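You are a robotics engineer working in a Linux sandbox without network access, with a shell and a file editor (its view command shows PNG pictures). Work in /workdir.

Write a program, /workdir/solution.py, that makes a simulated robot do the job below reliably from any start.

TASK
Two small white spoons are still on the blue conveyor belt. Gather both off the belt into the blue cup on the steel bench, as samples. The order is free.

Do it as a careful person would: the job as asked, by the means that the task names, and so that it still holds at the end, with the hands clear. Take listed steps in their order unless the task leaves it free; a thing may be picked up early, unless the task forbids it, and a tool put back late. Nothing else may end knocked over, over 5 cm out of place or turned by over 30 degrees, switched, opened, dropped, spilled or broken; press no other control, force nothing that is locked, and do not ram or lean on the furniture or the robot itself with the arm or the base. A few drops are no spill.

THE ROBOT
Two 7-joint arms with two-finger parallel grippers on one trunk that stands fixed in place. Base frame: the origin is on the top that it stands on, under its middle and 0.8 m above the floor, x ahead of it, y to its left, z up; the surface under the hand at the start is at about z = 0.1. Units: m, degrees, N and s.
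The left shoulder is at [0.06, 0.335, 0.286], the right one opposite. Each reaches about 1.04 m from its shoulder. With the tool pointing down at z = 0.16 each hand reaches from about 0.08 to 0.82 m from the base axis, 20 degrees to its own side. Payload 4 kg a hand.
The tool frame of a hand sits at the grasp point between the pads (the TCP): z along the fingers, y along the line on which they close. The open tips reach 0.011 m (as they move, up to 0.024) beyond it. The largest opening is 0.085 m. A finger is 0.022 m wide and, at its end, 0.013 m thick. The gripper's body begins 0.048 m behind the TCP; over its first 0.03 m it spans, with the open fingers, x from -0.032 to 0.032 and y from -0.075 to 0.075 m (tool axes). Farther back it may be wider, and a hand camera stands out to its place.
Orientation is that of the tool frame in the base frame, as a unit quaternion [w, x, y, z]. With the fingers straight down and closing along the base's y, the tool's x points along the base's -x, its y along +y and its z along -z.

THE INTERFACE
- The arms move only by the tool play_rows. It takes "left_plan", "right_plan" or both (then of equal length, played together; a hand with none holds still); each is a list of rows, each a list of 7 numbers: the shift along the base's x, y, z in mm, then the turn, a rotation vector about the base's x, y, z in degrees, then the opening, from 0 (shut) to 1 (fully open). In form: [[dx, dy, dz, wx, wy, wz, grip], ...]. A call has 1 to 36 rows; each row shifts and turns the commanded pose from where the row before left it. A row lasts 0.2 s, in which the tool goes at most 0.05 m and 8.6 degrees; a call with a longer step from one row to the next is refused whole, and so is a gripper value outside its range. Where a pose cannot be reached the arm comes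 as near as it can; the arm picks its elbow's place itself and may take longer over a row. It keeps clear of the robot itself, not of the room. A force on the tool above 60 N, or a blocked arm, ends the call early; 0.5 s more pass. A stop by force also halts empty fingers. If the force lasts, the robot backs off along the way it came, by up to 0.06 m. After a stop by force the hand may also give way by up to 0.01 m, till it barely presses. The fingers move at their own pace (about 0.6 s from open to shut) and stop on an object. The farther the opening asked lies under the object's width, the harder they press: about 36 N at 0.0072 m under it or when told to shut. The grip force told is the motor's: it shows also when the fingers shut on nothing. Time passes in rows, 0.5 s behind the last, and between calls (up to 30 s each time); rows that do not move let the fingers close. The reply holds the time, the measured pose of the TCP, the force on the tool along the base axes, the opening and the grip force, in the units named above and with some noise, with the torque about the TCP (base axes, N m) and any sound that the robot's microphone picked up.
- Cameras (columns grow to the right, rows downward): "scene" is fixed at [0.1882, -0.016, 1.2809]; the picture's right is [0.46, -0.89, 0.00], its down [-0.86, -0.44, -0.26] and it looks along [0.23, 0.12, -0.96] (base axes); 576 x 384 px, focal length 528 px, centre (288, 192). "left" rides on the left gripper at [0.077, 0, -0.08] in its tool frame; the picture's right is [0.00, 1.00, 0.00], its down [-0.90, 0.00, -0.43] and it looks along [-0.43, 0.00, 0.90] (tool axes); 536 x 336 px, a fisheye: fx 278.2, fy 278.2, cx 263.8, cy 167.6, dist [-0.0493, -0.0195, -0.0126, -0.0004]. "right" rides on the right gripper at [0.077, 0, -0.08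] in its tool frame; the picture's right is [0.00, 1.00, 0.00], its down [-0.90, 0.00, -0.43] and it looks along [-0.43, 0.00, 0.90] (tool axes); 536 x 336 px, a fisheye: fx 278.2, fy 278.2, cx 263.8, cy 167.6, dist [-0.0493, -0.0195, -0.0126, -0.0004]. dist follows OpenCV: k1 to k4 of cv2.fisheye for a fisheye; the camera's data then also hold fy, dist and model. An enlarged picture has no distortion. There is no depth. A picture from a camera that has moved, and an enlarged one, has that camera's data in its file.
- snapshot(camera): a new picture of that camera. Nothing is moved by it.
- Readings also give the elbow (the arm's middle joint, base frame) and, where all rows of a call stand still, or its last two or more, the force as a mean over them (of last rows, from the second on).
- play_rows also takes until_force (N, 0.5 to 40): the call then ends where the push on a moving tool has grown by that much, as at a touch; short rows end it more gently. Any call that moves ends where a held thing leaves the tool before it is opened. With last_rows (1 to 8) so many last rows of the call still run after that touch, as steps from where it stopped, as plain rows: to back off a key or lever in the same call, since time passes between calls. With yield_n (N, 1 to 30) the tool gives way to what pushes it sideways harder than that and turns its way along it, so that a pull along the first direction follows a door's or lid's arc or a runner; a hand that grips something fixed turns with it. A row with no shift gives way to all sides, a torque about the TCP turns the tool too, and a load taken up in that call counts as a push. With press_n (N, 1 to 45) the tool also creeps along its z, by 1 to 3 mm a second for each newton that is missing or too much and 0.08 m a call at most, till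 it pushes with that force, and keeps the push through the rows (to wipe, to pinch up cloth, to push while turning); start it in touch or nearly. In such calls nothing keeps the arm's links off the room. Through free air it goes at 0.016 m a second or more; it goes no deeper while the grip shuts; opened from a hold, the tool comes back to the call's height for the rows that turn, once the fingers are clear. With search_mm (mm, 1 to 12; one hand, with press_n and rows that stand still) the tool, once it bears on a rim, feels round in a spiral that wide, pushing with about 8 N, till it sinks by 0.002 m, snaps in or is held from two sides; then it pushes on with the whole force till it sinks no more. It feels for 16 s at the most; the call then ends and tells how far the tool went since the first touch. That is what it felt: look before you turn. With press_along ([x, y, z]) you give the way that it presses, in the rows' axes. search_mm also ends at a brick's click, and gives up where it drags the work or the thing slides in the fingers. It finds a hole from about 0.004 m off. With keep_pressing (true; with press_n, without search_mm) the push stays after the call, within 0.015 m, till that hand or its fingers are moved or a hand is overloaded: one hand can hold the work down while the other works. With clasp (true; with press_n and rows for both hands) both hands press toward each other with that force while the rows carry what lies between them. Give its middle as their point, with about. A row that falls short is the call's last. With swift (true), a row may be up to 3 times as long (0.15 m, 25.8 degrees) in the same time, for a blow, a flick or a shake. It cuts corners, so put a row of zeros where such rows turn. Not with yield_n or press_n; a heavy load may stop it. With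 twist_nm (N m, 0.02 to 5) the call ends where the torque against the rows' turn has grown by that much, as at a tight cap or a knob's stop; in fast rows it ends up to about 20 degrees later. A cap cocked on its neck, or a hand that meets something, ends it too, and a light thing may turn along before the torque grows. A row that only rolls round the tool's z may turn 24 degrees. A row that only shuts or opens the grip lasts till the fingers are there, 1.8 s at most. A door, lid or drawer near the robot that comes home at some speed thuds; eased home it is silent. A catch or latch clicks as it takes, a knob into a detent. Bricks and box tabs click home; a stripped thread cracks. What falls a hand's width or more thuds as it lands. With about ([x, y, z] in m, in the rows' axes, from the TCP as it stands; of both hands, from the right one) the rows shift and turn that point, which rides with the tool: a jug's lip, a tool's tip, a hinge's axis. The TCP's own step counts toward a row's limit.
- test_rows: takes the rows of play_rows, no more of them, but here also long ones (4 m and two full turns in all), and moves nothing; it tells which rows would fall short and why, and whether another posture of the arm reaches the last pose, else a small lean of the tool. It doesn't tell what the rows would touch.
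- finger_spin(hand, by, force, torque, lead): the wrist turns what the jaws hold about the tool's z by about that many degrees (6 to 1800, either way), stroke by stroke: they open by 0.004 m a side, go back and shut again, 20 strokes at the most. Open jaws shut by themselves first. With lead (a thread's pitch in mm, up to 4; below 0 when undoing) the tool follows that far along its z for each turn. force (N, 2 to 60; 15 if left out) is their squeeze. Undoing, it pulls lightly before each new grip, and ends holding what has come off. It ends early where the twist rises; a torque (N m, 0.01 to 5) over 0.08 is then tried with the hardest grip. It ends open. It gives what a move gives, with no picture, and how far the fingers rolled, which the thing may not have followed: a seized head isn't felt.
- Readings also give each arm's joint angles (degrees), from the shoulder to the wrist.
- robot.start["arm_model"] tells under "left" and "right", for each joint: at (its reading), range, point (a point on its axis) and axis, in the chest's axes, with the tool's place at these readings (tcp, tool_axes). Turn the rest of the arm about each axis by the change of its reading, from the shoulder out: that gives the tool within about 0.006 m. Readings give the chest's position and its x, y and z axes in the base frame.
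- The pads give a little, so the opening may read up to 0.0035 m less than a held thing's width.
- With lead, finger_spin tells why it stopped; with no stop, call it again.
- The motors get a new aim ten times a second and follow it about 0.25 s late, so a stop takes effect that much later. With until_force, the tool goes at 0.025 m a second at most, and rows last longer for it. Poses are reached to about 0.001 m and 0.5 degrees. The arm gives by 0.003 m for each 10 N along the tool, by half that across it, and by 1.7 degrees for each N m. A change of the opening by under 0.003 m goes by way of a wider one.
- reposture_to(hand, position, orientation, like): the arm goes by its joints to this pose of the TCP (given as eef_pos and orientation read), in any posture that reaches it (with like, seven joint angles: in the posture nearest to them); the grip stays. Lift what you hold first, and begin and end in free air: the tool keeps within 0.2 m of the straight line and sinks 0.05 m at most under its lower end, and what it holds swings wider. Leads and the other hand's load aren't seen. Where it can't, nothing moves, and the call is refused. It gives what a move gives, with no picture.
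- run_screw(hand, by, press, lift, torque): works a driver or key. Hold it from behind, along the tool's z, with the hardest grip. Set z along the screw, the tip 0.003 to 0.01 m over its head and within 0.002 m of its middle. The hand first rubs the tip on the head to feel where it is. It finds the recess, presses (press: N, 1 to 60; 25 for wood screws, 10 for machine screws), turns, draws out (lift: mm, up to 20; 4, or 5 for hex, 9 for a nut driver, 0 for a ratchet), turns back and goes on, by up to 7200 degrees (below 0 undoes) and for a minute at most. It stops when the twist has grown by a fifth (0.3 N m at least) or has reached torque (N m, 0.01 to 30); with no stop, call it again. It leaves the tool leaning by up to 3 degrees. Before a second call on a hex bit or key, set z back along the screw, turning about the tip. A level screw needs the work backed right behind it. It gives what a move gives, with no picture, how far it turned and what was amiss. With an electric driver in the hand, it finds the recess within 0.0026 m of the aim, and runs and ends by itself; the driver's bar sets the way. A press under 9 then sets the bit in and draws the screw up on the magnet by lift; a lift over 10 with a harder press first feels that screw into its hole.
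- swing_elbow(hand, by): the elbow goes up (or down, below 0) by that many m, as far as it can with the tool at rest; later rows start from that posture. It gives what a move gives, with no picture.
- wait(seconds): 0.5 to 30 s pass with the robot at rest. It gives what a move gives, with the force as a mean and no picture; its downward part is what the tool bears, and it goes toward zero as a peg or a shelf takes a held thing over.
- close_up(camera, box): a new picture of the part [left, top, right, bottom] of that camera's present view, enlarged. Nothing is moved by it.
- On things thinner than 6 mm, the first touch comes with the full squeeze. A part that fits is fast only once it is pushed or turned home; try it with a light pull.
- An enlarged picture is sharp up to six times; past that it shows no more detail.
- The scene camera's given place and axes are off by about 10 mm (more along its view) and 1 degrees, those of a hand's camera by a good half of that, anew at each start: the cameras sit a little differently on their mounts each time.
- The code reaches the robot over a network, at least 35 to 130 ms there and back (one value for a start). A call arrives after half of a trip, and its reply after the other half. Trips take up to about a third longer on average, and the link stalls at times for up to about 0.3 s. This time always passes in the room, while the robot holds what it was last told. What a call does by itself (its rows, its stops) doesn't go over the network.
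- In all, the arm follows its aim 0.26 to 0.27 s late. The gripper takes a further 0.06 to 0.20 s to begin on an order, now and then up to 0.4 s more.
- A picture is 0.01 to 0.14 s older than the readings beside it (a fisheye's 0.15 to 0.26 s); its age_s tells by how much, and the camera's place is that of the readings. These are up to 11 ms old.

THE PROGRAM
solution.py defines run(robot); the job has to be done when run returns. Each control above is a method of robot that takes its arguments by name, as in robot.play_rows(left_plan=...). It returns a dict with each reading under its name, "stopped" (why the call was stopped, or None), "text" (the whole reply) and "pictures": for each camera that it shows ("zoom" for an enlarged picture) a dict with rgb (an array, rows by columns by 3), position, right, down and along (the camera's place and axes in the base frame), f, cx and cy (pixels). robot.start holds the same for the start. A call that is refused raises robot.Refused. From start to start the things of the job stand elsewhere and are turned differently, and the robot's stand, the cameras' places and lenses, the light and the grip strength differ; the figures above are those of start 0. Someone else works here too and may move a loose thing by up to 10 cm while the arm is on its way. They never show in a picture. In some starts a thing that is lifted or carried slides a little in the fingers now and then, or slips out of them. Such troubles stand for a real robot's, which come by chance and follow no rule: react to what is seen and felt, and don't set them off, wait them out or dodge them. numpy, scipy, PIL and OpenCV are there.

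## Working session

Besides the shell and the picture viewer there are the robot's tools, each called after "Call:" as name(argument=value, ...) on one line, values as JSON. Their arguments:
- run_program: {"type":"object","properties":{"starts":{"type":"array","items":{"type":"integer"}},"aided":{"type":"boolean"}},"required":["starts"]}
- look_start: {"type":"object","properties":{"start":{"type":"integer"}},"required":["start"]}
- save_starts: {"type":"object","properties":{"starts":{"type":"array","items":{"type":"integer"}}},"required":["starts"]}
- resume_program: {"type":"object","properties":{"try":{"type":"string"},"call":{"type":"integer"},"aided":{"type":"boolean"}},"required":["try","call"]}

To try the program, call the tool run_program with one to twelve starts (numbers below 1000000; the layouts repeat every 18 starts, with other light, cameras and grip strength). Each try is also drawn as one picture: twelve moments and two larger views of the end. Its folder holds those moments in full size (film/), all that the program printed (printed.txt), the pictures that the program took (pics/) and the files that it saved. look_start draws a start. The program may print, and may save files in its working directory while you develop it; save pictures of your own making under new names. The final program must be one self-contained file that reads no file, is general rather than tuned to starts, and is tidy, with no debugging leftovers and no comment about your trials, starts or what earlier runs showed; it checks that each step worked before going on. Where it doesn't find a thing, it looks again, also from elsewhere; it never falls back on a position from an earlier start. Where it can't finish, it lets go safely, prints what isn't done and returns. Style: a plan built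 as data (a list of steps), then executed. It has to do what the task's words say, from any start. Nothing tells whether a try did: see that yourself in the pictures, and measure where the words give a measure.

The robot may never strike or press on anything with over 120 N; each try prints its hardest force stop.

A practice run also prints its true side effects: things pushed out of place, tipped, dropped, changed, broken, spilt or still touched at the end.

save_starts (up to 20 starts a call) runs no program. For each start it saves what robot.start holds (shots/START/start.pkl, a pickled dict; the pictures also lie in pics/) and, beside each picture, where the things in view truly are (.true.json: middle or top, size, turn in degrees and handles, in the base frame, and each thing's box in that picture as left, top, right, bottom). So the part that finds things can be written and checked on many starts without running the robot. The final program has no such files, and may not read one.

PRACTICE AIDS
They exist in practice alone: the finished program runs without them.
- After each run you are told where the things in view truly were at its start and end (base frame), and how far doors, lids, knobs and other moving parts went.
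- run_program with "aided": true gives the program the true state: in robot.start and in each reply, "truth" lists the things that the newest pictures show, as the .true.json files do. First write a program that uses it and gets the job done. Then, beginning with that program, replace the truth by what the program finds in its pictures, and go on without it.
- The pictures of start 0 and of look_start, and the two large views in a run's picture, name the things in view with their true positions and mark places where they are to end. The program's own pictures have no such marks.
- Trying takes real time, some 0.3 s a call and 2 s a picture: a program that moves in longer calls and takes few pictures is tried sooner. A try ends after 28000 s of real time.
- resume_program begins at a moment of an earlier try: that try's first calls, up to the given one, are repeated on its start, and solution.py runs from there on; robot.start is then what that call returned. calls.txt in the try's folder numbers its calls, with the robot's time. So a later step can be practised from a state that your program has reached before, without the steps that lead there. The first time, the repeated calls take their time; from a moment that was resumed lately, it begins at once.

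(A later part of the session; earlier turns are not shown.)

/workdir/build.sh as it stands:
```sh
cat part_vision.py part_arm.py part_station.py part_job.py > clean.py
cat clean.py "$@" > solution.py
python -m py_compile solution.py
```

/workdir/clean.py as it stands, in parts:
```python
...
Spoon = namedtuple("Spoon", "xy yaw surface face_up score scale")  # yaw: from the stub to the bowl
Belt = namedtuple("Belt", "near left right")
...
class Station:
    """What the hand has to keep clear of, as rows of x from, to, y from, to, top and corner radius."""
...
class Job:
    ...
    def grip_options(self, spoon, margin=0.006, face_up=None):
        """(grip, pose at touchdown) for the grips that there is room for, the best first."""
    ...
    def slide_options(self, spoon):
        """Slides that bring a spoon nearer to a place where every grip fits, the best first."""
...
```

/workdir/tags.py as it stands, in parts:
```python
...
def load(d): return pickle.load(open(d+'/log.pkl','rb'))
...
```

```bash
cd /workdir && cat part_station.py
```

```text
# ---------------------------------------------------------------- the station

BEAM_Z = 0.03
# The conveyor and what stands round it, from the belt's near left corner: x from, to, y from, to, top.
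FITTINGS = {
    "belt and frame": (-0.02, 1.2, -0.36, 0.012, BELT_Z),
    "wheel and encoder": (-0.005, 0.062, -0.02, 0.05, 0.165),
    "encoder arm": (0.06, 0.205, -0.003, 0.05, 0.14),
    "left bracket": (0.1, 0.153, -0.03, 0.01, 0.127),
    "right bracket": (0.1, 0.153, -0.36, -0.317, 0.127),
    "end guard": (-0.088, -0.02, -0.38, 0.024, 0.125),
    "catch tray": (-0.135, 0, -0.365, 0.01, 0.05),
    "valve block": (0.075, 0.17, 0.155, 0.25, 0.062),
    "valve fitting": (0.1, 0.126, 0.135, 0.16, 0.04),
    "hoses and valve post": (0.07, 0.35, 0.25, 0.75, 0.27),
    "tub and scale": (-0.04, 0.07, 0.245, 0.52, 0.062),
    "cross beam": (0.25, 0.315, 0, 0.25, BEAM_Z),
    "pushers": (0.35, 1.2, 0.02, 0.14, 0.12),
    "gusset and cables": (0.3, 1.2, 0.14, 0.75, 0.19),
    "dish, switch box and cables": (-0.16, 1.2, -0.8, -0.4, 0.19),
}
# The way off the belt that has open surface under it all along, and the yaw at which the hand is slim in it.
LANE = [(0.255, -0.04), (0.255, 0.085), (0.235, 0.105), (0.06, 0.1), (-0.02, 0.125), (-0.16, 0.115), (-0.2, 0.05),
        (-0.2, -0.3)]
LANE_YAW = -90


class Station:
    """What the hand has to keep clear of, as rows of x from, to, y from, to, top and corner radius."""

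    def __init__(self, belt):
        self.belt, self.corner = belt, np.array([belt.near, belt.left])
        self.blocks = np.array([(*block, 0) for block in FITTINGS.values()])
        self.blocks[:, :4] += np.repeat(self.corner, 2)
        self.lane = self.corner + LANE

    @staticmethod
    def gaps(xy, blocks):
        x, y = xy[..., :1], xy[..., 1:2]
        return np.hypot(x - np.clip(x, blocks[:, 0], blocks[:, 1]),
                        y - np.clip(y, blocks[:, 2], blocks[:, 3])) - blocks[:, 5]

    def height(self, xy, margin=0.0, loose=()):
        """The top of the highest thing within the margin of each place."""
        blocks = np.array([*self.blocks, *loose])
        return np.where(self.gaps(np.asarray(xy), blocks) <= margin, blocks[:, 4], BENCH_Z).max(-1)

    def floor(self, poses, hand, margin, loose=(), surface=-1.0):
        """The lowest z of each pose at which the hand stays a margin off all that rises over the surface."""
        poses = np.atleast_2d(poses)
        offsets = np.einsum("nij,mj->nmi", rotation(poses).as_matrix(), hand)
        tops = self.height(poses[:, None, :2] + offsets[..., :2], margin, loose)
        return np.where(tops > surface + 0.002, tops + margin - offsets[..., 2], -1).max(1)

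    def open_places(self, around, level, loose):
        """Places on the belt or the bench, within easy reach, that have room for a grip at any yaw."""
        places = grid(around - 0.35, around + 0.35, 0.01).reshape(-1, 2)
        blocks = np.array([block for block in (*self.blocks, *loose) if block[4] > level + 0.002])
        roomy = (self.gaps(places, blocks) > np.where(blocks[:, 4] - level < 0.035, 0.06, 0.09)).all(1)
        backed = (self.height(places[:, None] + 0.05 * unit(np.arange(0, 360, 90)).T) == level).all(1)
        return places[roomy & backed & (distance(places, SHOULDER["right"]) < 0.7) & (distance(places, 0) > 0.12)]

    def route(self, start, goal):
        """The corners of the way from start to goal along the lane."""
        lengths = np.concatenate([[0], np.cumsum(distance(self.lane[1:], self.lane[:-1]))])
        marks = np.arange(0, lengths[-1], 0.005)
        points = np.column_stack([np.interp(marks, lengths, values) for values in self.lane.T])
        enter, leave = distance(points, start).argmin(), distance(points, goal).argmin()
        if start[0] > self.belt.near and start[1] < self.belt.left:
            return [*self.lane[lengths < marks[leave] - 0.03], goal]
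        if enter > leave:
            return [*self.lane[(lengths < marks[enter] - 0.03) & (lengths > marks[leave] + 0.03)][::-1], goal]
        return [*self.lane[(lengths > marks[enter] + 0.01) & (lengths < marks[leave] - 0.03)], goal]


def disc(xy, radius, top):
    return (xy[0], xy[0], xy[1], xy[1], top, radius)
```

```bash
cd /workdir && sed -n 1,270p part_job.py
```

```text
# ---------------------------------------------------------------- the job

# turn: of the tool from the spoon's axis; shift: toward the bowl; rise: after touching down; lean: toward the bowl.
Grip = namedtuple("Grip", "face_up turn shift opening rise lean most_lean")
GRIPS = [Grip(True, 0, 0.005, 0.043, 0.0015, 0, 5),  # across the bowl
         Grip(True, 90, 0, 0.066, 0.005, 0, 2),  # end to end
         Grip(False, 90, -0.007, 0.061, 0.0055, 2, 2)]  # end to end: face down, the sides give no hold
# With an opening, the fingers straddle the spoon and one pushes it; with none, their tips press on it and drag it.
Slide = namedtuple("Slide", "opening start shift")
SURVEY = [((0.1, -0.17), -35), ((0.25, 0.02), -90), ((0.32, -0.17), -180)]  # camera from the belt's corner, yaw
BENCH_PLACES = [(-0.15, 0.1), (0.1, 0.12), (-0.2, 0.3), (-0.2, -0.1), (-0.2, -0.3)]  # from the belt's corner
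CARRY_Z = BENCH_Z + 0.095  # low, so that a spoon that slips does not bounce far, yet over the cup's rim
LEAD_SCORE = {BELT_Z: 0.62, BEAM_Z: 0.55, BENCH_Z: 0.5}
SURE_SCORE = {BELT_Z: 0.76, BEAM_Z: 0.68, BENCH_Z: 0.64}


class Hitch(Exception):
    """A step did not work out."""


def clearness(spoon):
    """Above zero, one picture is proof enough of this spoon."""
    return spoon.score - SURE_SCORE[spoon.surface]


def alike(spoon, other, apart):
    return distance(spoon.xy, other.xy) < apart and abs(wrap(spoon.yaw - other.yaw)) < 10


class Job:
    def __init__(self, robot):
        self.robot, self.arm, self.spare = robot, Arm(robot, "right"), Arm(robot, "left")
        self.mount, self.sightings, self.untouched = np.zeros(6), [], {}
        self.station = self.cup = self.white = self.spoon = self.overhang = self.drop = None
        self.leads = []  # spoons seen outside the cup
        self.trail = []  # places near which a spoon went missing
        self.misses = []  # places where a spoon could not be confirmed or gripped
        self.searches = self.in_cup = 0
        self.parked = self.surveyed = self.belt_clear = self.released = self.cup_in_doubt = False

    @property
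    def holding(self):
        return self.arm.opening == 0 and self.arm.width > 0.003

    # ---- moving with care

    def loose(self, but=None):
        """The cup and the other spoon, as things to keep clear of."""
        discs = [] if self.cup is None else [disc(self.cup, CUP_RADIUS, BENCH_Z + CUP_HEIGHT)]
        others = [lead for lead in self.leads if clearness(lead) > 0 and (not but or distance(lead.xy, but.xy) > 0.015)]
        for other in sorted(others, key=clearness, reverse=True)[:max(0, SPOON_COUNT - self.in_cup - 1)]:
            discs += [disc(other.xy + along * unit(other.yaw), radius, other.surface + 0.007)
                      for along, radius in ((0.014, 0.011), (0, 0.012), (-0.018, 0.007))]
        return discs

    def move(self, waypoints, may_stop=False, **options):
        """Move the working hand and notice a slip. Tells whether it got there, if it may stop on the way."""
        start, held = self.arm.pose, self.holding
        arrived = self.arm.move(waypoints, **options)
        if held and self.arm.opening == 0 and not self.holding:
            way = subdivide([start, *waypoints], 0.01, 999)[:, :2]
            behind = way[:distance(way, self.arm.pose[:2]).argmin() + 1][::-1]
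            self.note_missing(behind)
            self.cup_in_doubt = distance(behind[0], self.cup) < 0.15
            raise Hitch("the spoon slipped out of the fingers")
        if not (arrived or may_stop):
            raise Hitch(f"the hand did not get there ({self.arm.reply['stopped'] or 'out of reach'})")
        return arrived

    def feel(self, goal):
        """Go slowly toward the goal and stop at a light touch. Gives how far short of it the hand is."""
        self.move([goal], may_stop=True, step=0.003, until_force=3)
        return self.arm.pose[2] - goal[2]

    def way_to(self, goal, onward=()):
        """Waypoints up, across and down to the goal, or None if the arm cannot go there and on by these shifts."""
        goal, start = self.arm.unwound(goal), self.arm.pose
        hand = hand_points(FULL_OPENING, self.holding)
        cruise = self.station.floor(subdivide([upright(start), goal], 0.02, 10), hand, 0.035, self.loose()).max()
        top = at_least(start, cruise)
        way = [stretched(p) for p in ((start + top) / 2, upright(top), at_least(goal, cruise), goal)]
        return way if self.arm.can_reach([*way, *(way[-1] + shift for shift in onward)]) else None

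    def travel(self, way, opening):
        """Follow a way. The fingers move only up in the clear, and the hand feels its way down between things."""
        tight = self.station.floor(way[3], hand_points(opening, False), 0.015, self.loose(), way[3][2] - 0.03)[0]
        if opening == self.arm.opening and tight < way[3][2]:
            self.move(way)
            return
        if way[1][2] > self.arm.pose[2] + 0.005:
            self.move(way[:2])
        self.move(way[2:3], opening=opening)
        self.move(way[3:], **({"step": 0.005, "until_force": 5} if tight > way[3][2] else {}))

    # ---- looking

    def snapshot(self, camera="right"):
        picture = self.robot.snapshot(camera=camera)["pictures"][camera]
        return View(picture, self.mount) if camera == "right" else View(picture)

    def look(self, xy, camera_z, yaw, ahead=0.015):
        """A picture from above a place, which lies that far ahead of the camera; at the nearest yaw that works."""
        options = []
        for turn in range(-150, 181, 30):
            p = pose(xy + (CAMERA_OFFSET - ahead) * unit(yaw + turn), camera_z - CAMERA_HEIGHT, yaw + turn)
            p = at_least(p, self.station.floor(p, hand_points(FULL_OPENING, self.holding), 0.035, self.loose())[0])
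            options.append((abs(turn) + 8 * distance(stretched(p)[4:], 0), p))
        for _, p in sorted(options, key=lambda option: option[0]):
            if way := self.way_to(p):
                self.travel(way, 0 if self.holding else FULL_OPENING)
                return self.snapshot()
        return None

    def scan(self, view, centre, surfaces, radius=0.14):
        """Note the spoons that a view shows round a place, on open parts of these surfaces."""
        places = grid(centre - radius, centre + radius, 0.001)
        height = self.station.height(places)
        found = []
        for surface in surfaces:
            allowed = cv2.dilate((height == surface).astype(np.uint8), np.ones((17, 17))) > 0
            if self.cup is not None and surface < BELT_Z:
                self.follow_cup(view, 0.85, 0.01)
                allowed &= distance(places, self.cup) > CUP_RADIUS
            if allowed.any():
                found += find_spoons(view, places, allowed, surface, LEAD_SCORE[surface])
        for spoon in found:
            if all(distance(spoon.xy, lead.xy) > 0.022 or spoon.score > lead.score for lead in self.leads):
                self.leads = [spoon, *(lead for lead in self.leads if distance(spoon.xy, lead.xy) > 0.022)]
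        return found

    def learn_mount(self, view, spoons):
        """Spoons that have lain still between pictures tell how the camera sits on the hand."""
        for spoon in spoons:
            if spoon.surface == BELT_Z and spoon.score > 0.78 and distance(spoon.xy, view.origin[:2]) < 0.22:
                number = next((n for n, old in self.untouched.items() if alike(old, spoon, 0.025)), len(self.sightings))
                self.untouched[number] = spoon
                self.sightings.append((number, view, spoon))
        if self.sightings:
            self.mount = calibrate(self.sightings)

    def follow_cup(self, view, least_share, least_move=0.0):
        """Update the cup's place from a view. Tells whether the view shows it."""
        for xy, share in find_cups(view, self.cup - 0.2, self.cup + 0.2, 0.3):
            if share >= least_share:
                if distance(xy, self.cup) > least_move:
                    self.cup = xy
                return True
        return False

    def cup_places(self):
        if self.cup is not None:
            yield self.cup
        yield from (xy for xy, share in find_cups(self.snapshot("scene"), (-0.3, -0.9), (0.8, 0.9)) if share > 0.6)
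        yield from self.station.corner + BENCH_PLACES

    def look_into_cup(self):
        """A view from straight above the cup, searched for if need be."""
        for place in self.cup_places():
            for _ in range(3):
                view = self.look(place, BENCH_Z + 0.29, LANE_YAW)
                cups = [xy for xy, share in find_cups(view, place - 0.25, place + 0.25) if share > 0.6] if view else []
                if not cups:
                    break
                self.cup = cups[0]
                if distance(self.cup, place) < 0.025:
                    return view
                place = self.cup
        raise Hitch("the blue cup was not found")

    def look_over_belt(self, turn=0):
        views = []
        for place, yaw in SURVEY:
            if view := self.look(self.station.corner + place, BELT_Z + 0.28, yaw + turn, ahead=0):
                self.learn_mount(view, self.scan(view, self.station.corner + (0.27, -0.17), [BELT_Z], 0.3))
                views.append(view)
        return views

    def note_missing(self, places):
        fresh = []
        for place in places:
            if all(distance(place, other) > 0.09 for other in fresh):
                fresh.append(place)
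        self.trail = fresh + [place for place in self.trail if distance(fresh, place).min() > 0.06]

    def misses_at(self, spoon):
        return sum(distance(spoon.xy, place) < 0.02 for place in self.misses)

    def confirm(self, lead):
        """Look at a spoon from close above, and make it the one to work on if it is there."""
        options = self.grip_options(lead)
        yaw = (options[0][1][3] if options else LANE_YAW) + 50 * self.misses_at(lead)
        view = self.look(lead.xy, lead.surface + 0.18, yaw, ahead=0.03 if lead.surface == BELT_Z else 0.05)
        self.leads = [other for other in self.leads if distance(other.xy, lead.xy) > 0.05]
        found = self.scan(view, lead.xy, [lead.surface]) if view else []
        self.learn_mount(view, found)
        for spoon in found:
            if alike(spoon, lead, 0.008) or (clearness(spoon) > 0 and distance(spoon.xy, lead.xy) < 0.035):
                self.spoon = fit_spoon(View(view.picture, self.mount), spoon.xy, spoon.yaw, spoon.surface, spoon.score)
                self.leads = [self.spoon, *(other for other in self.leads if distance(other.xy, spoon.xy) > 0.022)]
                return True
        self.misses += [lead.xy] * 3
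        if clearness(lead) > 0:
            self.note_missing([lead.xy])
        return False

    # ---- choosing how to take a spoon

    def grip_options(self, spoon, margin=0.006, face_up=None):
        """(grip, pose at touchdown) for the grips that there is room for, the best first."""
        options = []
        for rank, grip in enumerate(GRIPS):
            if grip.face_up != (spoon.face_up if face_up is None else face_up):
                continue
            xy, z = spoon.xy + grip.shift * unit(spoon.yaw), spoon.surface + tip_reach(grip.opening)
            for flip in (0, 180):
                poses = np.array([stretched(pose(xy, z, spoon.yaw + grip.turn + flip + skew)) for skew in (0, -10, 10)])
                floors = self.station.floor(poses, hand_points(grip.opening, False), margin, self.loose(spoon),
                                            spoon.surface)
                fitting = poses[(floors <= z) & (distance(poses[:, 4:], 0) <= grip.most_lean)]
                options += [(200 * rank + abs(wrap(p[3] - LANE_YAW)), grip, p) for p in fitting[:1]]
        return [option[1:] for option in sorted(options, key=lambda option: option[0])]

    def slide_options(self, spoon):
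        """Slides that bring a spoon nearer to a place where every grip fits, the best first."""
        loose, level = self.loose(spoon), BELT_Z if spoon.surface == BELT_Z else BENCH_Z
        targets = self.station.open_places(spoon.xy, level, loose)
        lengths = np.arange(0.015, 0.3, 0.015)
        runs = {}  # by heading: how far the spoon is from an open place after each length that it is free to go
        for heading in range(0, 360, 15):
            track = spoon.xy + lengths[:, None] * unit(heading)
            under = self.station.height(track[:, None] + 0.011 * unit(np.arange(0, 360, 45)).T, 0, loose)
            free = np.cumprod(((level <= under) & (under <= spoon.surface)).all(1)) > 0
            runs[heading] = distance(track[free, None], targets).min(1, initial=1)
        to_go = distance(spoon.xy, targets).min(initial=1)
        options = []

        def consider(opening, yaw, lean, headings, most, penalty):
            hand = hand_points(opening, False)
            start = set_down(spoon.xy, spoon.surface + (0 if opening else 0.006), yaw, lean, opening)
            if opening and abs(start[4:] @ unit(yaw + 90)) > 3:
                return
            if self.station.floor(start, hand, 0.004, loose, spoon.surface)[0] > start[2]:
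                return
            for heading in headings:
                left = runs[heading % 360][:most]
                if len(left) > 1 and left.min() < max(0.008, to_go - 0.01):
                    shifts = lengths[:len(left), None] * np.pad(unit(heading), (0, 4))
                    free = np.cumprod(self.station.floor(start + shifts, hand, 0.004, loose, spoon.surface) <= start[2])
                    costs = np.where((free > 0) & (left < max(0.008, to_go - 0.01)), left + 0.1 * lengths[:len(left)], 9)
                    best = 1 + costs[1:].argmin()
                    if costs[best] < 9:
                        extra = 0.001 * distance(lean, 0) + 0.00005 * abs(wrap(yaw - LANE_YAW))
                        options.append((costs[best] + extra + penalty, Slide(opening, start, shifts[best])))

        for yaw, tilt in product(range(0, 360, 15), (0, -15, 15, -30, 30)):
            span = 2 * np.abs(turned(OUTLINE, spoon.yaw) @ unit(yaw + 90)).max()
            consider(span + 0.014, yaw, tilt * unit(yaw), (yaw - 90, yaw + 90), len(lengths), 0)
        leans = [(0, 0), *(size * unit(way) for size in (15, 30) for way in range(0, 360, 45))]
        for yaw, lean in product(range(0, 360, 30), leans):
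            consider(0, yaw, lean, range(0, 360, 30), 3, -0.3 if self.misses_at(spoon) % 2 else 0.04)
        return [slide for _, slide in sorted(options, key=lambda option: option[0])]

    def carry_path(self, goal):
        """Waypoints along the lane, each as low as the things under the hand allow."""
        start = self.arm.pose
        corners = [pose(xy, start[2], goal[3]) for xy in self.station.route(start[:2], goal[:2])]
        poses = np.array([stretched(p) for p in subdivide([start, *corners], 0.04, 7.5)])
        hand, loose = hand_points(self.arm.width, True), self.loose()
```

```bash
cd /workdir && sed -n 270,520p part_job.py; cat harness.py; cat tr.sh; cat t12.py; cat tags.py
```

```text
        hand, loose = hand_points(self.arm.width, True), self.loose()
        legs = [self.station.floor(np.linspace(a, b, 4), hand, 0.012, loose).max() for a, b in zip(poses, poses[1:])]
        floors = np.maximum(np.maximum([legs[0], *legs], [*legs, legs[-1]]), CARRY_Z)
        apart = np.abs(np.subtract.outer(np.arange(len(poses)), np.arange(len(poses))))
        poses[:, 2] = (floors - 0.027 * apart).max(1)
        poses = [stretched(p) for p in poses]
        return poses if poses[0][2] > start[2] + 0.01 else poses[1:]

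    def drop_poses(self):
        """Poses with the spoon in the cup's mouth, the roomiest first. Wide-set fingers stay above the rim."""
        width = self.arm.width
        z = BENCH_Z + CUP_HEIGHT + tip_reach(width) + (0.004 if width > 0.03 else -0.008)
        poses = np.array([stretched(pose(self.cup - turned(self.overhang, yaw), z, yaw))
                          for yaw in LANE_YAW + np.array(sorted(range(-180, 180, 15), key=abs))])
        poses[:, 2] = np.maximum(z, self.station.floor(poses, hand_points(width + 0.007, False), 0.005, surface=BENCH_Z))
        return [self.arm.unwound(p) for p in sorted(poses, key=lambda p: round(p[2] / 0.015))]

    # ---- steps

    def park_spare_arm(self):
        start = self.spare.pose
        for radius, azimuth in ((0.38, 50), (0.45, 45), (0.45, 30)):
            yaw = start[3] + azimuth - self.spare.azimuth(start)
            way = [at_least(start, 0.42), pose(SHOULDER["left"] + radius * unit(azimuth), 0.42, yaw)]
            if self.spare.can_reach(way):
                self.parked = self.spare.move(way)
                return
        raise Hitch("no place to park was in reach")

    def locate_belt(self):
        views = [*map(View, self.robot.start["pictures"].values()), self.snapshot("scene")]
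        for y in (-0.15, -0.45, 0.05):
            if find_belt(views):
                break
            self.move([at_least(self.arm.pose, 0.36), stretched(pose((0.4, y), 0.36, -20))])
            views.append(self.snapshot())
        if not (belt := find_belt(views)):
            raise Hitch("the blue belt was not found")
        self.station = Station(belt)

    def survey_belt(self):
        views = self.look_over_belt()
        if not (belt := find_belt([View(view.picture, self.mount) for view in views])):
            raise Hitch("the hand camera did not show the belt")
        self.surveyed = distance(self.station.corner, (belt.near, belt.left)) < 0.08
        self.station = Station(belt)

    def find_cup(self):
        view = self.look_into_cup()
        self.white = white_in_cup(view, self.cup)

    def count_cup(self):
        """After a release, or a slip near the cup: see whether there is one more spoon in it."""
        if not self.cup_in_doubt:
            return
        view = self.look_into_cup()
        white = white_in_cup(view, self.cup)
        beside = [spoon for spoon in self.scan(view, self.cup, [BENCH_Z]) if clearness(spoon) > 0]
        if white > self.white + 0.3 or (self.released and white > 0.5 and not beside):
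            self.in_cup += 1
            self.trail = [place for place in self.trail if distance(place, self.cup) > 0.03]
        elif self.released:
            self.note_missing([self.cup])
        self.white, self.released, self.cup_in_doubt = white, False, False

    def confirm_a_lead(self, least=0.0):
        """Check the leads that are at least this clear, till one proves to be a spoon."""
        for _ in range(8):
            leads = [lead for lead in self.leads
                     if clearness(lead) > least and self.misses_at(lead) <= 2 + 2 * self.searches]
            if leads and self.confirm(min(leads, key=lambda lead: (self.misses_at(lead) // 2,
                                                                   not self.grip_options(lead, 0.015), -lead.score))):
                return True
        return False

    def find_spoon(self):
        """Go to a spoon already seen; else search where one went missing, then the belt, then the faint leads."""
        if self.holding or self.confirm_a_lead():
            return
        turn = (0, 60, -60, 120)[self.searches % 4]
        for place in self.trail:
            if view := self.look(place, 0.31, LANE_YAW + turn, ahead=0.06):
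                self.scan(view, place, [BELT_Z, BEAM_Z, BENCH_Z], 0.15)
            if self.confirm_a_lead(-0.04):
                return
        self.look_over_belt(turn / 2)
        if not (self.confirm_a_lead() or self.confirm_a_lead(-0.1) or self.confirm_a_lead(-1)):
            self.searches += 1
            raise Hitch("no spoon was found outside the cup")

    def slide_spoon(self):
        spoon = self.spoon
        slides = self.slide_options(spoon)
        self.misses.append(spoon.xy)
        for slide in slides[:60]:
            down = raised(np.zeros(6), -0.015)
            if way := self.way_to(slide.start - down, [down, down + slide.shift, slide.shift]):
                break
        else:
            raise Hitch("the spoon lies where the fingers cannot get at it")
        self.travel(way, slide.opening)
        self.untouched = {}
        if not 0.003 < self.feel(raised(way[-1], -0.025)) < (0.0145 if slide.opening else 0.02):
            raise Hitch("the fingertips did not land where the spoon lies")
        start = self.arm.pose
        if slide.opening:
            self.move([raised(start, 0.001)])
            self.move([raised(start, 0.001) + slide.shift], may_stop=True, step=0.005, until_force=8)
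        else:
            self.move([start + slide.shift], may_stop=True, step=0.005, press_n=4)
        moved = spoon._replace(xy=spoon.xy + 0.85 * (self.arm.pose - start)[:2])
        self.move([raised(self.arm.pose, 0.015)], step=0.01)
        self.leads = [moved if lead is spoon else lead for lead in self.leads]
        self.note_missing([moved.xy, spoon.xy])
        if not self.confirm(moved):
            raise Hitch("the spoon did not slide along with the fingers")

    def make_room(self):
        """Slide the spoon toward the open for as long as no grip fits where it lies."""
        for _ in range(4):
            if self.holding or self.grip_options(self.spoon):
                return
            self.slide_spoon()
        raise Hitch("there is no room yet to grip the spoon")

    def lies_between_fingers(self, spoon):
        places = grid(spoon.xy - 0.04, spoon.xy + 0.04, 0.001)
        found = find_spoons(self.snapshot(), places, distance(places, spoon.xy) < 0.006, spoon.surface, 0.4)
        return any(alike(other, spoon, 0.007) for other in found)

    def grip_spoon(self):
        if self.holding:
            return
        spoon, failed = self.spoon, self.misses_at(self.spoon)
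        options = self.grip_options(spoon)
        if failed:
            options = [*options, *self.grip_options(spoon, face_up=not spoon.face_up)[:1]]
            options = [*options[failed // 2 % len(options):], *options]
        for grip, touchdown in options:
            if way := self.way_to(raised(touchdown, 0.015)):
                break
        else:
            self.misses.append(spoon.xy)
            raise Hitch("no grip on the spoon was in reach")
        self.travel(way, grip.opening)
        if not self.lies_between_fingers(spoon):
            if not self.confirm(spoon) or distance(self.spoon.xy, spoon.xy) > 0.004:
                raise Hitch("the spoon is no longer where it was")
            self.travel([self.arm.pose, self.arm.pose, *way[2:]], grip.opening)
        touchdown[3], self.untouched = way[-1][3], {}
        self.misses.append(spoon.xy)
        if not 0.003 < self.feel(raised(touchdown, -0.01)) < 0.0145:
            raise Hitch("the fingers did not land beside the spoon")
        z = np.clip(touchdown[2], self.arm.pose[2] - 0.0015, self.arm.pose[2] + 0.0005)
        self.move([pose(touchdown[:2], z + grip.rise, touchdown[3], touchdown[4:] + grip.lean * unit(spoon.yaw))])
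        self.move([self.arm.pose], opening=0)
        self.overhang = turned(spoon.xy - touchdown[:2], -touchdown[3])
        if not self.holding:
            raise Hitch("the fingers shut on nothing")
        self.move([stretched(raised(self.arm.pose, 0.02))], step=0.01)
        self.leads = [lead for lead in self.leads if distance(lead.xy, spoon.xy) > 0.015]

    def carry_spoon(self):
        """Bring the spoon over the cup, wherever the cup stands by then."""
        for _ in range(4):
            for self.drop in self.drop_poses():
                path = self.carry_path(self.drop)
                if self.arm.can_reach([*path[::2], path[-1], self.drop]):
                    break
            else:
                raise Hitch("the cup was not in reach")
            self.move(path)
            if self.cup_stays(0.5):
                return
        raise Hitch("the hand did not come over the cup")

    def cup_stays(self, least_share):
        """See whether the cup is still under the hand, and aim the drop at where it shows."""
        before = self.cup
        if not self.follow_cup(self.snapshot(), least_share):
            self.move([at_least(self.arm.pose, CARRY_Z)])
            self.look_into_cup()
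            return False
        self.drop[:2] += self.cup - before
        return distance(self.cup, before) < 0.008

    def release_spoon(self):
        above = self.arm.pose
        if self.feel(self.drop) > 0.025 or not self.cup_stays(0.45):
            self.move([at_least(self.arm.pose, above[2])])
            raise Hitch("the spoon was not over the cup's opening")
        self.released = self.cup_in_doubt = True
        self.move([self.arm.pose], opening=self.arm.width + 0.007)
        self.move([at_least(raised(self.arm.pose, 0.02), above[2])], step=0.02)

    def check_belt(self):
        self.leads, self.misses = [], []
        self.belt_clear = len(self.look_over_belt()) > 1 and not self.confirm_a_lead(-0.1)

    def stand_down(self):
        """Lay a spoon that is still held on the open belt, and lift the hand clear."""
        if self.holding:
            place = pose(self.station.corner + (0.15, -0.17), BELT_Z + 0.04, LANE_YAW)
            self.move(self.way_to(place) or [self.arm.pose], may_stop=True)
            self.feel(raised(self.arm.pose, -0.2))
            self.move([self.arm.pose], may_stop=True, opening=self.arm.width + 0.01)
        self.move([stretched(at_least(self.arm.pose, 0.28))], may_stop=True)


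# ---------------------------------------------------------------- the plan

Stage = namedtuple("Stage", "aim steps met tries")


def make_plan(job):
    gather = [job.count_cup, job.find_spoon, job.make_room, job.grip_spoon, job.carry_spoon, job.release_spoon,
              job.count_cup]
    return [
        Stage("park the left arm", [job.park_spare_arm], lambda: job.parked, 3),
        Stage("find the belt", [job.locate_belt], lambda: job.station is not None, 2),
        Stage("survey the belt", [job.survey_belt], lambda: job.surveyed, 3),
        Stage("find the cup", [job.find_cup], lambda: job.white is not None, 3),
        *(Stage(f"put spoon {n} in the cup", gather, lambda n=n: job.in_cup >= n, 16)
          for n in range(1, SPOON_COUNT + 1)),
        Stage("see that no spoon is left on the belt", [job.check_belt, *gather], lambda: job.belt_clear, 4),
    ]


def execute(plan, hitches):
    """Work through the stages, starting a stage afresh after a hitch. Gives the aims that were not met."""
    for index, stage in enumerate(plan):
        for _ in range(stage.tries):
            try:
                for step in stage.steps:
                    if not stage.met():
                        step()
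            except hitches as hitch:
                print(f"{stage.aim}: {hitch}")
        if not stage.met():
            return [left.aim for left in plan[index:]]
    return []


def run(robot):
    job, hitches = Job(robot), (Hitch, robot.Refused)
    undone = execute(make_plan(job), hitches)
    try:
        job.stand_down()
    except hitches as hitch:
        undone.append(f"lift the hand clear ({hitch})")
    print("Not done: " + "; ".join(undone) if undone else "Both spoons are in the cup and the belt is clear.")


# ================= development harness (not part of the final program)
import pickle, time, traceback
_run = run
class _Spy:
    def __init__(s, robot): s.r = robot; s.start = robot.start; s.Refused = robot.Refused; s.log = [("start", robot.start, None)]; s.last = robot.start; s.f = open("trace.txt", "w"); s.tag = ""
    def say(s, *a): print(*a, file=s.f, flush=True)
    def test_rows(s, **k):
        r = s.r.test_rows(**k)
        if "every row" not in r["text"]: s.say("   test:", r["text"][:200].replace("\n", " "))
        return r
    def play_rows(s, **k):
        k = MEDDLE(s, k)
        r = s.last = s.r.play_rows(**k); h = "right" if "right_plan" in k else "left"
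        s.say(f"   {r['time_s']} {h[0]} n{len(k[h+'_plan'])}", r[h+"_eef_pos"], "w", r[h+"_width"], "j7", r[h+"_joint angles"][6], "F", r[h+"_force"], {a: b for a, b in k.items() if "plan" not in a} or "", (r["stopped"] or "")[:70], *[l for l in r["text"].split("\n") if l.startswith("heard")])
        return r
    def snapshot(s, **k):
        r = s.r.snapshot(**k); s.log.append((s.tag, r, s.last)); s.say("   snap", len(s.log) - 1, k["camera"], [(t["centre"], t["yaw"], t["tilt"]) for t in r.get("truth", []) if t["name"] in ("plastic spoon", "sample cup")] or ""); return r
def MEDDLE(s, k): return k
def run(robot):
    np.set_printoptions(precision=4, suppress=True, linewidth=200)
    spy = _Spy(robot)
    def wrap_step(name):
        f = getattr(Job, name)
        def g(job, *a):
            spy.tag = name; spy.say(name, *[(np.round(l.xy,3),round(l.yaw),l.surface,round(float(l.score),2)) for l in a]); t = time.process_time(); spy.job = job
            try: return f(job, *a)
            except Hitch as e: spy.say("  HITCH", e); raise
            finally: (name in ("count_cup","make_room") and time.process_time()-t<0.05) or name=="find_spoon" or spy.say("  end", name, f"cpu {time.process_time()-t:.1f}", "leads", ["%.3f %.3f %d z%g %s %.2f" % (*l.xy, l.yaw, l.surface, "U" if l.face_up else "D", l.score) for l in job.leads], "cup", job.cup, "white", job.white and round(job.white, 2), "in", job.in_cup, *((np.round(job.station.belt,3), job.mount) if name in ("survey_belt",) else ()))
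        setattr(Job, name, g)
    for n in "park_spare_arm locate_belt survey_belt find_cup count_cup find_spoon confirm slide_spoon grip_spoon carry_spoon release_spoon check_belt stand_down".split(): wrap_step(n)
    try: _run(spy)
    except Exception: spy.say(traceback.format_exc()); raise
    finally: pickle.dump(spy.log, open("log.pkl", "wb"))
# usage: tr.sh rundir [from] [to]
sed -e 's/stopped in row \([0-9]*\) (right hand): the force on the tool changed.*/TOUCH row \1/' -e 's/ cup .* white/ white/' -e 's/array//g' -e "s/'//g" runs/$1/trace.txt | grep -vE "^(count_cup|make_room|find_spoon)$" | cut -c1-${W:-190} | sed -n "${2:-1},${3:-9999}p"
from clean import *; import pickle,time
np.set_printoptions(precision=3,suppress=True,linewidth=200)
class R: start=pickle.load(open('shots/0/start.pkl','rb'))
j=Job(R); print(j.arm.pose, len(hand_points(0.04,True)))
j.station=Station(Belt(0.287,0.106,-0.241))
for cup in ((0.409,0.185),(0.1,0.2),(0.09,0.05)):
  j.cup=np.array(cup); j.arm.reply=dict(R.start,right_width=0.0375); j.arm.pose=pose((0.53,0.01),0.146,-68)
  t=time.time(); d=j.drop_poses()[0]; p=np.array(j.carry_path(d)); p[:,:2]-=j.station.corner; print(d,time.time()-t); print(p[:,:3].T); print(p[:,3:].T.round())
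for xy,z in (((0.09,-0.02),0.1),((0.08,-0.06),0.1),((0.15,0.1),0),((0.23,0.08),0),((0.28,0.08),0.03),((-0.05,0.04),0),((0.5,-0.06),0.1),((0.03,0.08),0)):
  for yaw in (0,45,90):
    s=Spoon(j.station.corner+xy,yaw,z,False,0.9,1); t=time.time(); g=j.grip_options(s)
    d=None if g else next(j.drag_options(s),None)
    print(xy,yaw,len(g),d and (d[0][3:],(d[1]-d[0])[:2]),round(time.time()-t,2))
import pickle,sys
from PIL import Image, ImageDraw
def load(d): return pickle.load(open(d+'/log.pkl','rb'))
def sheet(items,out='m.png',cols=3):
    ims=[]
    for lab,a in items:
        i=Image.fromarray(a); ImageDraw.Draw(i).text((2,2),lab,fill=(255,255,0)); ims.append(i)
    w=max(i.width for i in ims);h=max(i.height for i in ims)
    M=Image.new('RGB',(w*cols,h*((len(ims)+cols-1)//cols)))
    for k,i in enumerate(ims): M.paste(i,(w*(k%cols),h*(k//cols)))
    M.save(out)
def pic(e): return list(e[1]['pictures'].values())[0]
```

```bash
cd /workdir && cat > t12.py <<'E'
from clean import *; import pickle,time
np.set_printoptions(precision=3,suppress=True,linewidth=200)
class R: start=pickle.load(open('shots/0/start.pkl','rb'))
j=Job(R)
j.station=Station(Belt(0.287,0.106,-0.241))
j.cup=np.array((0.1,0.2))
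for xy,z in (((0.09,-0.02),0.1),((0.08,-0.06),0.1),((0.02,-0.06),0.1),((0.18,-0.02),0.1),((0.15,0.1),0),((0.23,0.08),0),((0.28,0.08),0.03),((-0.05,0.04),0),((0.5,-0.06),0.1),((0.03,0.08),0),((0.22,0.03),0),((0.1,0.07),0)):
  for yaw in (0,45,90):
    s=Spoon(j.station.corner+xy,yaw,z,False,0.9,1); t=time.time(); g=j.grip_options(s)
    d=None if g else j.slide_options(s)
    print(xy,yaw,len(g),d and (len(d),round(d[0].opening,3),d[0].start[3:],d[0].shift[:2]),round(time.time()-t,2))
E
sh build.sh harness.py && python t12.py
```

```text
(0.09, -0.02) 0 0 [] 0.32
(0.09, -0.02) 45 0 [] 0.32
(0.09, -0.02) 90 0 [] 0.33
(0.08, -0.06) 0 2 None 0.0
(0.08, -0.06) 45 0 (783, np.float64(0.056), array([270.,   0.,   0.]), array([ 0.21, -0.  ])) 0.97
(0.08, -0.06) 90 0 (783, np.float64(0.04), array([270.,   0.,   0.]), array([ 0.21, -0.  ])) 0.98
(0.02, -0.06) 0 0 (538, 0, array([270.,   0.,   0.]), array([ 0.023, -0.039])) 0.77
(0.02, -0.06) 45 0 (544, np.float64(0.044), array([240.,   0.,   0.]), array([ 0.091, -0.053])) 0.76
(0.02, -0.06) 90 0 (546, np.float64(0.04), array([270.,   0.,   0.]), array([ 0.27, -0.  ])) 0.76
(0.18, -0.02) 0 0 (67, 0, array([270.,   0.,   0.]), array([-0.   , -0.045])) 0.37
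(0.18, -0.02) 45 0 (67, 0, array([270.,   0.,   0.]), array([-0.   , -0.045])) 0.37
(0.18, -0.02) 90 0 (67, 0, array([270.,   0.,   0.]), array([-0.   , -0.045])) 0.36
(0.15, 0.1) 0 0 (15, np.float64(0.066), array([270.,  -0., -15.]), array([-0.195,  0.   ])) 0.35
(0.15, 0.1) 45 0 (16, np.float64(0.056), array([270.,  -0., -15.]), array([-0.195,  0.   ])) 0.36
(0.15, 0.1) 90 0 (16, np.float64(0.04), array([270.,  -0., -15.]), array([-0.195,  0.   ])) 0.39
(0.23, 0.08) 0 0 (1, 0, array([270.,  -0., -15.]), array([-0.039,  0.022])) 0.34
(0.23, 0.08) 45 0 (1, 0, array([270.,  -0., -15.]), array([-0.039,  0.022])) 0.34
(0.23, 0.08) 90 0 (1, 0, array([270.,  -0., -15.]), array([-0.039,  0.022])) 0.41
(0.28, 0.08) 0 0 (18, 0, array([270.,  15.,   0.]), array([-0.03,  0.  ])) 0.32
(0.28, 0.08) 45 0 (18, 0, array([270.,  15.,   0.]), array([-0.03,  0.  ])) 0.33
(0.28, 0.08) 90 0 (18, 0, array([270.,  15.,   0.]), array([-0.03,  0.  ])) 0.37
(-0.05, 0.04) 0 0 [] 0.31
(-0.05, 0.04) 45 0 [] 0.29
(-0.05, 0.04) 90 0 [] 0.3
(0.5, -0.06) 0 0 (1034, np.float64(0.044), array([345.   ,  28.978,  -7.765]), array([-0.058, -0.217])) 1.04
(0.5, -0.06) 45 0 (1034, np.float64(0.062), array([345.   ,  28.978,  -7.765]), array([-0.058, -0.217])) 1.05
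(0.5, -0.06) 90 0 (1034, np.float64(0.066), array([345.   ,  28.978,  -7.765]), array([-0.058, -0.217])) 1.04
(0.03, 0.08) 0 0 (10, np.float64(0.066), array([270.,  -0., -30.]), array([-0.075,  0.   ])) 0.32
(0.03, 0.08) 45 0 (10, np.float64(0.056), array([270.,  -0., -30.]), array([-0.075,  0.   ])) 0.31
(0.03, 0.08) 90 0 (10, np.float64(0.04), array([270.,  -0., -30.]), array([-0.075,  0.   ])) 0.32
(0.22, 0.03) 0 0 [] 0.29
(0.22, 0.03) 45 0 [] 0.29
(0.22, 0.03) 90 0 [] 0.3
(0.1, 0.07) 0 0 (2, 0, array([ 90.,  -0., -30.]), array([-0.015,  0.026])) 0.3
(0.1, 0.07) 45 0 (2, 0, array([ 90.,  -0., -30.]), array([-0.015,  0.026])) 0.3
(0.1, 0.07) 90 0 (2, 0, array([ 90.,  -0., -30.]), array([-0.015,  0.026])) 0.3
```

Call:
run_program(starts=[4,6,7,8], aided=true)

```text
start 4: the program ran to its end; ended at 118 s after 73 calls; force stops 0; side effects: none; picture: runs/015_start4/film.png
truly, at the start (base frame, m): plastic spoon middle [0.538, -0.038, 0.103], turned 22.0 degrees; sample cup middle [0.139, 0.196, 0.028], turned 78.0 degrees; plastic spoon middle [0.511, -0.168, 0.103], turned 79.0 degrees; encoder arm middle [0.331, 0.081, 0.129], turned to -0.0 degrees (shut 0.0, open 100.0); measuring wheel middle [0.315, 0.044, 0.132], turned to -0.0 degrees (shut 0.0, open 360.0); sensor cable middle [0.642, -0.453, 0.14]; pressure knob middle [0.5, 0.484, 0.232], turned to 180.0 degrees (shut 0.0, open 180.0); scorched spoon middle [0.329, -0.395, 0.007], turned -93.0 degrees; tub lid middle [0.3, 0.355, 0.056], turned -90.0 degrees; catch tray middle [0.254, -0.121, 0.025], turned -90.0 degrees; inspection dish middle [0.295, -0.425, 0.008], turned -90.0 degrees; batch tub middle [0.3, 0.355, 0.029], turned -90.0 degrees; air shut-off valve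 middle [0.5, 0.55, 0.231], turned to 90.0 degrees (shut 0.0, open 90.0); main switch middle [0.321, -0.555, 0.082], turned to 90.0 degrees (shut 0.0, open 90.0); scorched spoon middle [0.264, -0.456, 0.007], turned 86.0 degrees; sensor cable middle [0.805, -0.463, 0.14]
truly, at the end (base frame, m): plastic spoon middle [0.145, 0.204, 0.007], turned -53.0 degrees; sample cup middle [0.139, 0.196, 0.028], turned 78.0 degrees; plastic spoon middle [0.129, 0.198, 0.008], turned 111.0 degrees; air shut-off valve middle [0.5, 0.55, 0.231], turned to 90.0 degrees (shut 0.0, open 90.0); pressure knob middle [0.5, 0.484, 0.232], turned to 180.0 degrees (shut 0.0, open 180.0); spray bottle trigger middle [0.518, 0.734, 0.225], turned to -0.0 degrees (shut 0.0, open 20.0); scorched spoon middle [0.329, -0.395, 0.007], turned -93.0 degrees; sensor cable middle [0.642, -0.453, 0.14]; inspection dish middle [0.295, -0.425, 0.008], turned -90.0 degrees; catch tray middle [0.254, -0.121, 0.025], turned -90.0 degrees; main switch middle [0.321, -0.555, 0.082], turned to 90.0 degrees (shut 0.0, open 90.0); measuring wheel middle [0.315, 0.044, 0.132], turned to -0.0 degrees (shut 0.0, open 360.0); scorched spoon middle [0.264, -0.456, 0.007], turned 86.0 degrees; speed dial middle [0.245, -0.555, 0.083], turned to 0.0 degrees (shut 0.0, open 120.0); encoder arm middle [0.331, 0.081, 0.129], turned to -0.0 degrees (shut 0.0, open 100.0); scrap cup middle [0.175, -0.435, 0.028], turned -90.0 degrees
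truly, parts that move: encoder arm turns from 0 (shut) to 100 (open) degrees: -0 at the start, -0 to -0 on the way, -0 at the end; measuring wheel turns from 0 (shut) to 360 (open) degrees: -0 at the start, -0 to -0 on the way, -0 at the end; pressure knob turns from 0 (shut) to 180 (open) degrees: 180 at the start, 180 to 180 on the way, 180 at the end; air shut-off valve turns from 0 (shut) to 90 (open) degrees: 90 at the start, 90 to 90 on the way, 90 at the end; main switch turns from 0 (shut) to 90 (open) degrees: 90 at the start, 90 to 90 on the way, 90 at the end; spray bottle trigger turns from 0 (shut) to 20 (open) degrees: -0 at the start, -0 to -0 on the way, -0 at the end; front pusher slides from 0 (shut) to 60 (open) mm: 0 at the start, 0 to 0 on the way, 0 at the end; tare key slides from 0 (shut) to 2 (open) mm: -0 at the start, -0 to -0 on the way, -0 at the end
Both spoons are in the cup and the belt is clear.

start 6: the program ran to its end; ended at 596 s after 348 calls; force stops 0; side effects: none; picture: runs/015_start6/film.png
truly, at the start (base frame, m): plastic spoon middle [0.538, -0.038, 0.103], turned 22.0 degrees; sample cup middle [0.049, 0.209, 0.028], turned -163.0 degrees; plastic spoon middle [0.501, -0.252, 0.103], turned -67.0 degrees; encoder arm middle [0.331, 0.081, 0.129], turned to -0.0 degrees (shut 0.0, open 100.0); measuring wheel middle [0.315, 0.044, 0.132], turned to -0.0 degrees (shut 0.0, open 360.0); pressure knob middle [0.5, 0.484, 0.232], turned to 180.0 degrees (shut 0.0, open 180.0); sensor cable middle [0.642, -0.453, 0.14]; air hose middle [0.771, 0.325, 0.151]; valve cable middle [0.733, 0.33, 0.088]; scorched spoon middle [0.329, -0.395, 0.007], turned -93.0 degrees; tub lid middle [0.3, 0.355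, 0.056], turned -90.0 degrees; sensor cable middle [0.811, 0.264, 0.125]; air shut-off valve middle [0.5, 0.55, 0.231], turned to 90.0 degrees (shut 0.0, open 90.0); front pusher middle [0.8, 0.218, 0.072], slid to 0.0 (shut 0.0, open 0.06); batch tub middle [0.3, 0.355, 0.029], turned -90.0 degrees; inspection dish middle [0.295, -0.425, 0.008], turned -90.0 degrees
truly, at the end (base frame, m): plastic spoon middle [0.052, 0.209, 0.007], turned 55.0 degrees; sample cup middle [0.049, 0.209, 0.028], turned -163.0 degrees; plastic spoon middle [0.491, 0.251, 0.003], turned 131.0 degrees; encoder arm middle [0.331, 0.081, 0.129], turned to -0.0 degrees (shut 0.0, open 100.0); pressure knob middle [0.5, 0.484, 0.232], turned to 180.0 degrees (shut 0.0, open 180.0); air shut-off valve middle [0.5, 0.55, 0.231], turned to 90.0 degrees (shut 0.0, open 90.0); measuring wheel middle [0.315, 0.044, 0.132], turned to -0.0 degrees (shut 0.0, open 360.0); tub lid middle [0.3, 0.355, 0.056], turned -90.0 degrees; air hose middle [0.771, 0.325, 0.151]; valve cable middle [0.733, 0.33, 0.088]; batch tub middle [0.3, 0.355, 0.029], turned -90.0 degrees; sensor cable middle [0.811, 0.264, 0.125]; front pusher middle [0.8, 0.218, 0.072], slid to 0.0 (shut 0.0, open 0.06); condensate cup middle [0.5, 0.489, 0.035], turned -90.0 degrees; pre-inked stamp middle [0.29, 0.7, 0.038], turned -90.0 degrees; spray bottle middle [0.53, 0.7, 0.135], turned -70.0 degrees
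truly, parts that move: encoder arm turns from 0 (shut) to 100 (open) degrees: -0 at the start, -0 to -0 on the way, -0 at the end; measuring wheel turns from 0 (shut) to 360 (open) degrees: -0 at the start, -0 to -0 on the way, -0 at the end; pressure knob turns from 0 (shut) to 180 (open) degrees: 180 at the start, 180 to 180 on the way, 180 at the end; air shut-off valve turns from 0 (shut) to 90 (open) degrees: 90 at the start, 90 to 90 on the way, 90 at the end; front pusher slides from 0 (shut) to 60 (open) mm: 0 at the start, 0 to 0 on the way, 0 at the end; main switch turns from 0 (shut) to 90 (open) degrees: 90 at the start, 90 to 90 on the way, 90 at the end; speed dial turns from 0 (shut) to 120 (open) degrees: 0 at the start, 0 to 0 on the way, 0 at the end; tare key slides from 0 (shut) to 2 (open) mm: -0 at the start, -0 to -0 on the way, -0 at the end
put spoon 2 in the cup: the spoon slipped out of the fingers
put spoon 2 in the cup: the spoon lies where the fingers cannot get at it
put spoon 2 in the cup: the spoon lies where the fingers cannot get at it
put spoon 2 in the cup: the spoon lies where the fingers cannot get at it
put spoon 2 in the cup: the hand did not get there (stopped in row 12 (right hand): the arm was blocked (forearm on something outside); the commanded pose is now the measured one)
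put spoon 2 in the cup: the hand did not get there (out of reach)
put spoon 2 in the cup: the hand did not get there (out of reach)
put spoon 2 in the cup: the hand did not get there (out of reach)
put spoon 2 in the cup: the hand did not get there (out of reach)
put spoon 2 in the cup: the hand did not get there (out of reach)
put spoon 2 in the cup: the hand did not get there (out of reach)
put spoon 2 in the cup: the hand did not get there (stopped in row 17 (right hand): the arm was blocked (forearm on something outside); the commanded pose is now the measured one)
put spoon 2 in the cup: the hand did not get there (out of reach)
put spoon 2 in the cup: the hand did not get there (out of reach)
put spoon 2 in the cup: the hand did not get there (out of reach)
put spoon 2 in the cup: the hand did not get there (out of reach)
Not done: put spoon 2 in the cup; see that no spoon is left on the belt

start 7: the program ran to its end; ended at 2 s after 10 calls; force stops 0; side effects: none; picture: runs/015_start7/film.png
truly, at the start (base frame, m): plastic spoon middle [0.588, -0.388, 0.103], turned 22.0 degrees; sample cup middle [0.202, -0.032, 0.028], turned -161.0 degrees; plastic spoon middle [0.567, -0.537, 0.103], turned -73.0 degrees; pressure knob middle [0.55, 0.134, 0.232], turned to 180.0 degrees (shut 0.0, open 180.0); air shut-off valve middle [0.55, 0.2, 0.231], turned to 90.0 degrees (shut 0.0, open 90.0); measuring wheel middle [0.365, -0.306, 0.132], turned to -0.0 degrees (shut 0.0, open 360.0); encoder arm middle [0.381, -0.268, 0.129], turned to -0.0 degrees (shut 0.0, open 100.0); air hose middle [0.821, -0.025, 0.151]; tub lid middle [0.35, 0.005, 0.056], turned -90.0 degrees; valve cable middle [0.783, -0.02, 0.088]; catch tray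 middle [0.304, -0.471, 0.025], turned -90.0 degrees; condensate cup middle [0.55, 0.139, 0.035], turned -90.0 degrees; batch tub middle [0.35, 0.005, 0.029], turned -90.0 degrees; sensor cable middle [0.861, -0.085, 0.125]; air hose middle [0.848, 0.114, 0.145]; scorched spoon middle [0.379, -0.745, 0.007], turned -93.0 degrees
truly, at the end (base frame, m): plastic spoon middle [0.588, -0.388, 0.103], turned 22.0 degrees; sample cup middle [0.202, -0.032, 0.028], turned -161.0 degrees; plastic spoon middle [0.567, -0.537, 0.103], turned -73.0 degrees; pressure knob middle [0.55, 0.134, 0.232], turned to 180.0 degrees (shut 0.0, open 180.0); air shut-off valve middle [0.55, 0.2, 0.231], turned to 90.0 degrees (shut 0.0, open 90.0); measuring wheel middle [0.365, -0.306, 0.132], turned to -0.0 degrees (shut 0.0, open 360.0); encoder arm middle [0.381, -0.268, 0.129], turned to -0.0 degrees (shut 0.0, open 100.0); air hose middle [0.821, -0.025, 0.151]; tub lid middle [0.35, 0.005, 0.056], turned -90.0 degrees; valve cable middle [0.783, -0.02, 0.088]; catch tray middle [0.304, -0.471, 0.025], turned -90.0 degrees; condensate cup middle [0.55, 0.139, 0.035], turned -90.0 degrees; batch tub middle [0.35, 0.005, 0.029], turned -90.0 degrees; sensor cable middle [0.861, -0.085, 0.125]; air hose middle [0.848, 0.114, 0.145]; scorched spoon middle [0.379, -0.745, 0.007], turned -93.0 degrees
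truly, parts that move: pressure knob turns from 0 (shut) to 180 (open) degrees: 180 at the start, 180 to 180 on the way, 180 at the end; air shut-off valve turns from 0 (shut) to 90 (open) degrees: 90 at the start, 90 to 90 on the way, 90 at the end; measuring wheel turns from 0 (shut) to 360 (open) degrees: -0 at the start, -0 to -0 on the way, -0 at the end; encoder arm turns from 0 (shut) to 100 (open) degrees: -0 at the start, -0 to -0 on the way, -0 at the end
park the left arm: no place to park was in reach
park the left arm: no place to park was in reach
park the left arm: no place to park was in reach
Not done: park the left arm; find the belt; survey the belt; find the cup; put spoon 1 in the cup; put spoon 2 in the cup; see that no spoon is left on the belt

start 8: the program ran to its end; ended at 2 s after 10 calls; force stops 0; side effects: none; picture: runs/015_start8/film.png
truly, at the start (base frame, m): plastic spoon middle [0.587, -0.388, 0.103], turned 22.0 degrees; sample cup middle [0.159, -0.013, 0.028], turned 175.0 degrees; plastic spoon middle [0.571, -0.483, 0.103], turned 139.0 degrees; pressure knob middle [0.55, 0.134, 0.232], turned to 180.0 degrees (shut 0.0, open 180.0); air shut-off valve middle [0.55, 0.2, 0.231], turned to 90.0 degrees (shut 0.0, open 90.0); air hose middle [0.821, -0.025, 0.151]; tub lid middle [0.35, 0.005, 0.056], turned -90.0 degrees; measuring wheel middle [0.365, -0.306, 0.132], turned to -0.0 degrees (shut 0.0, open 360.0); condensate cup middle [0.55, 0.139, 0.035], turned -90.0 degrees; valve cable middle [0.783, -0.02, 0.088]; catch tray middle [0.304, -0.471, 0.025], turned -90.0 degrees; encoder arm middle [0.381, -0.269, 0.129], turned to -0.0 degrees (shut 0.0, open 100.0); batch tub middle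 [0.35, 0.005, 0.029], turned -90.0 degrees; air hose middle [0.848, 0.114, 0.145]; sensor cable middle [0.861, -0.086, 0.125]; scorched spoon middle [0.379, -0.745, 0.007], turned -93.0 degrees
truly, at the end (base frame, m): plastic spoon middle [0.587, -0.388, 0.103], turned 22.0 degrees; sample cup middle [0.159, -0.013, 0.028], turned 175.0 degrees; plastic spoon middle [0.571, -0.483, 0.103], turned 139.0 degrees; pressure knob middle [0.55, 0.134, 0.232], turned to 180.0 degrees (shut 0.0, open 180.0); air shut-off valve middle [0.55, 0.2, 0.231], turned to 90.0 degrees (shut 0.0, open 90.0); air hose middle [0.821, -0.025, 0.151]; tub lid middle [0.35, 0.005, 0.056], turned -90.0 degrees; measuring wheel middle [0.365, -0.306, 0.132], turned to -0.0 degrees (shut 0.0, open 360.0); condensate cup middle [0.55, 0.139, 0.035], turned -90.0 degrees; valve cable middle [0.783, -0.02, 0.088]; catch tray middle [0.304, -0.471, 0.025], turned -90.0 degrees; encoder arm middle [0.381, -0.269, 0.129], turned to -0.0 degrees (shut 0.0, open 100.0); batch tub middle [0.35, 0.005, 0.029], turned -90.0 degrees; air hose middle [0.848, 0.114, 0.145]; sensor cable middle [0.861, -0.086, 0.125]; scorched spoon middle [0.379, -0.745, 0.007], turned -93.0 degrees
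truly, parts that move: pressure knob turns from 0 (shut) to 180 (open) degrees: 180 at the start, 180 to 180 on the way, 180 at the end; air shut-off valve turns from 0 (shut) to 90 (open) degrees: 90 at the start, 90 to 90 on the way, 90 at the end; measuring wheel turns from 0 (shut) to 360 (open) degrees: -0 at the start, -0 to -0 on the way, -0 at the end; encoder arm turns from 0 (shut) to 100 (open) degrees: -0 at the start, -0 to -0 on the way, -0 at the end
park the left arm: no place to park was in reach
park the left arm: no place to park was in reach
park the left arm: no place to park was in reach
Not done: park the left arm; find the belt; survey the belt; find the cup; put spoon 1 in the cup; put spoon 2 in the cup; see that no spoon is left on the belt
```

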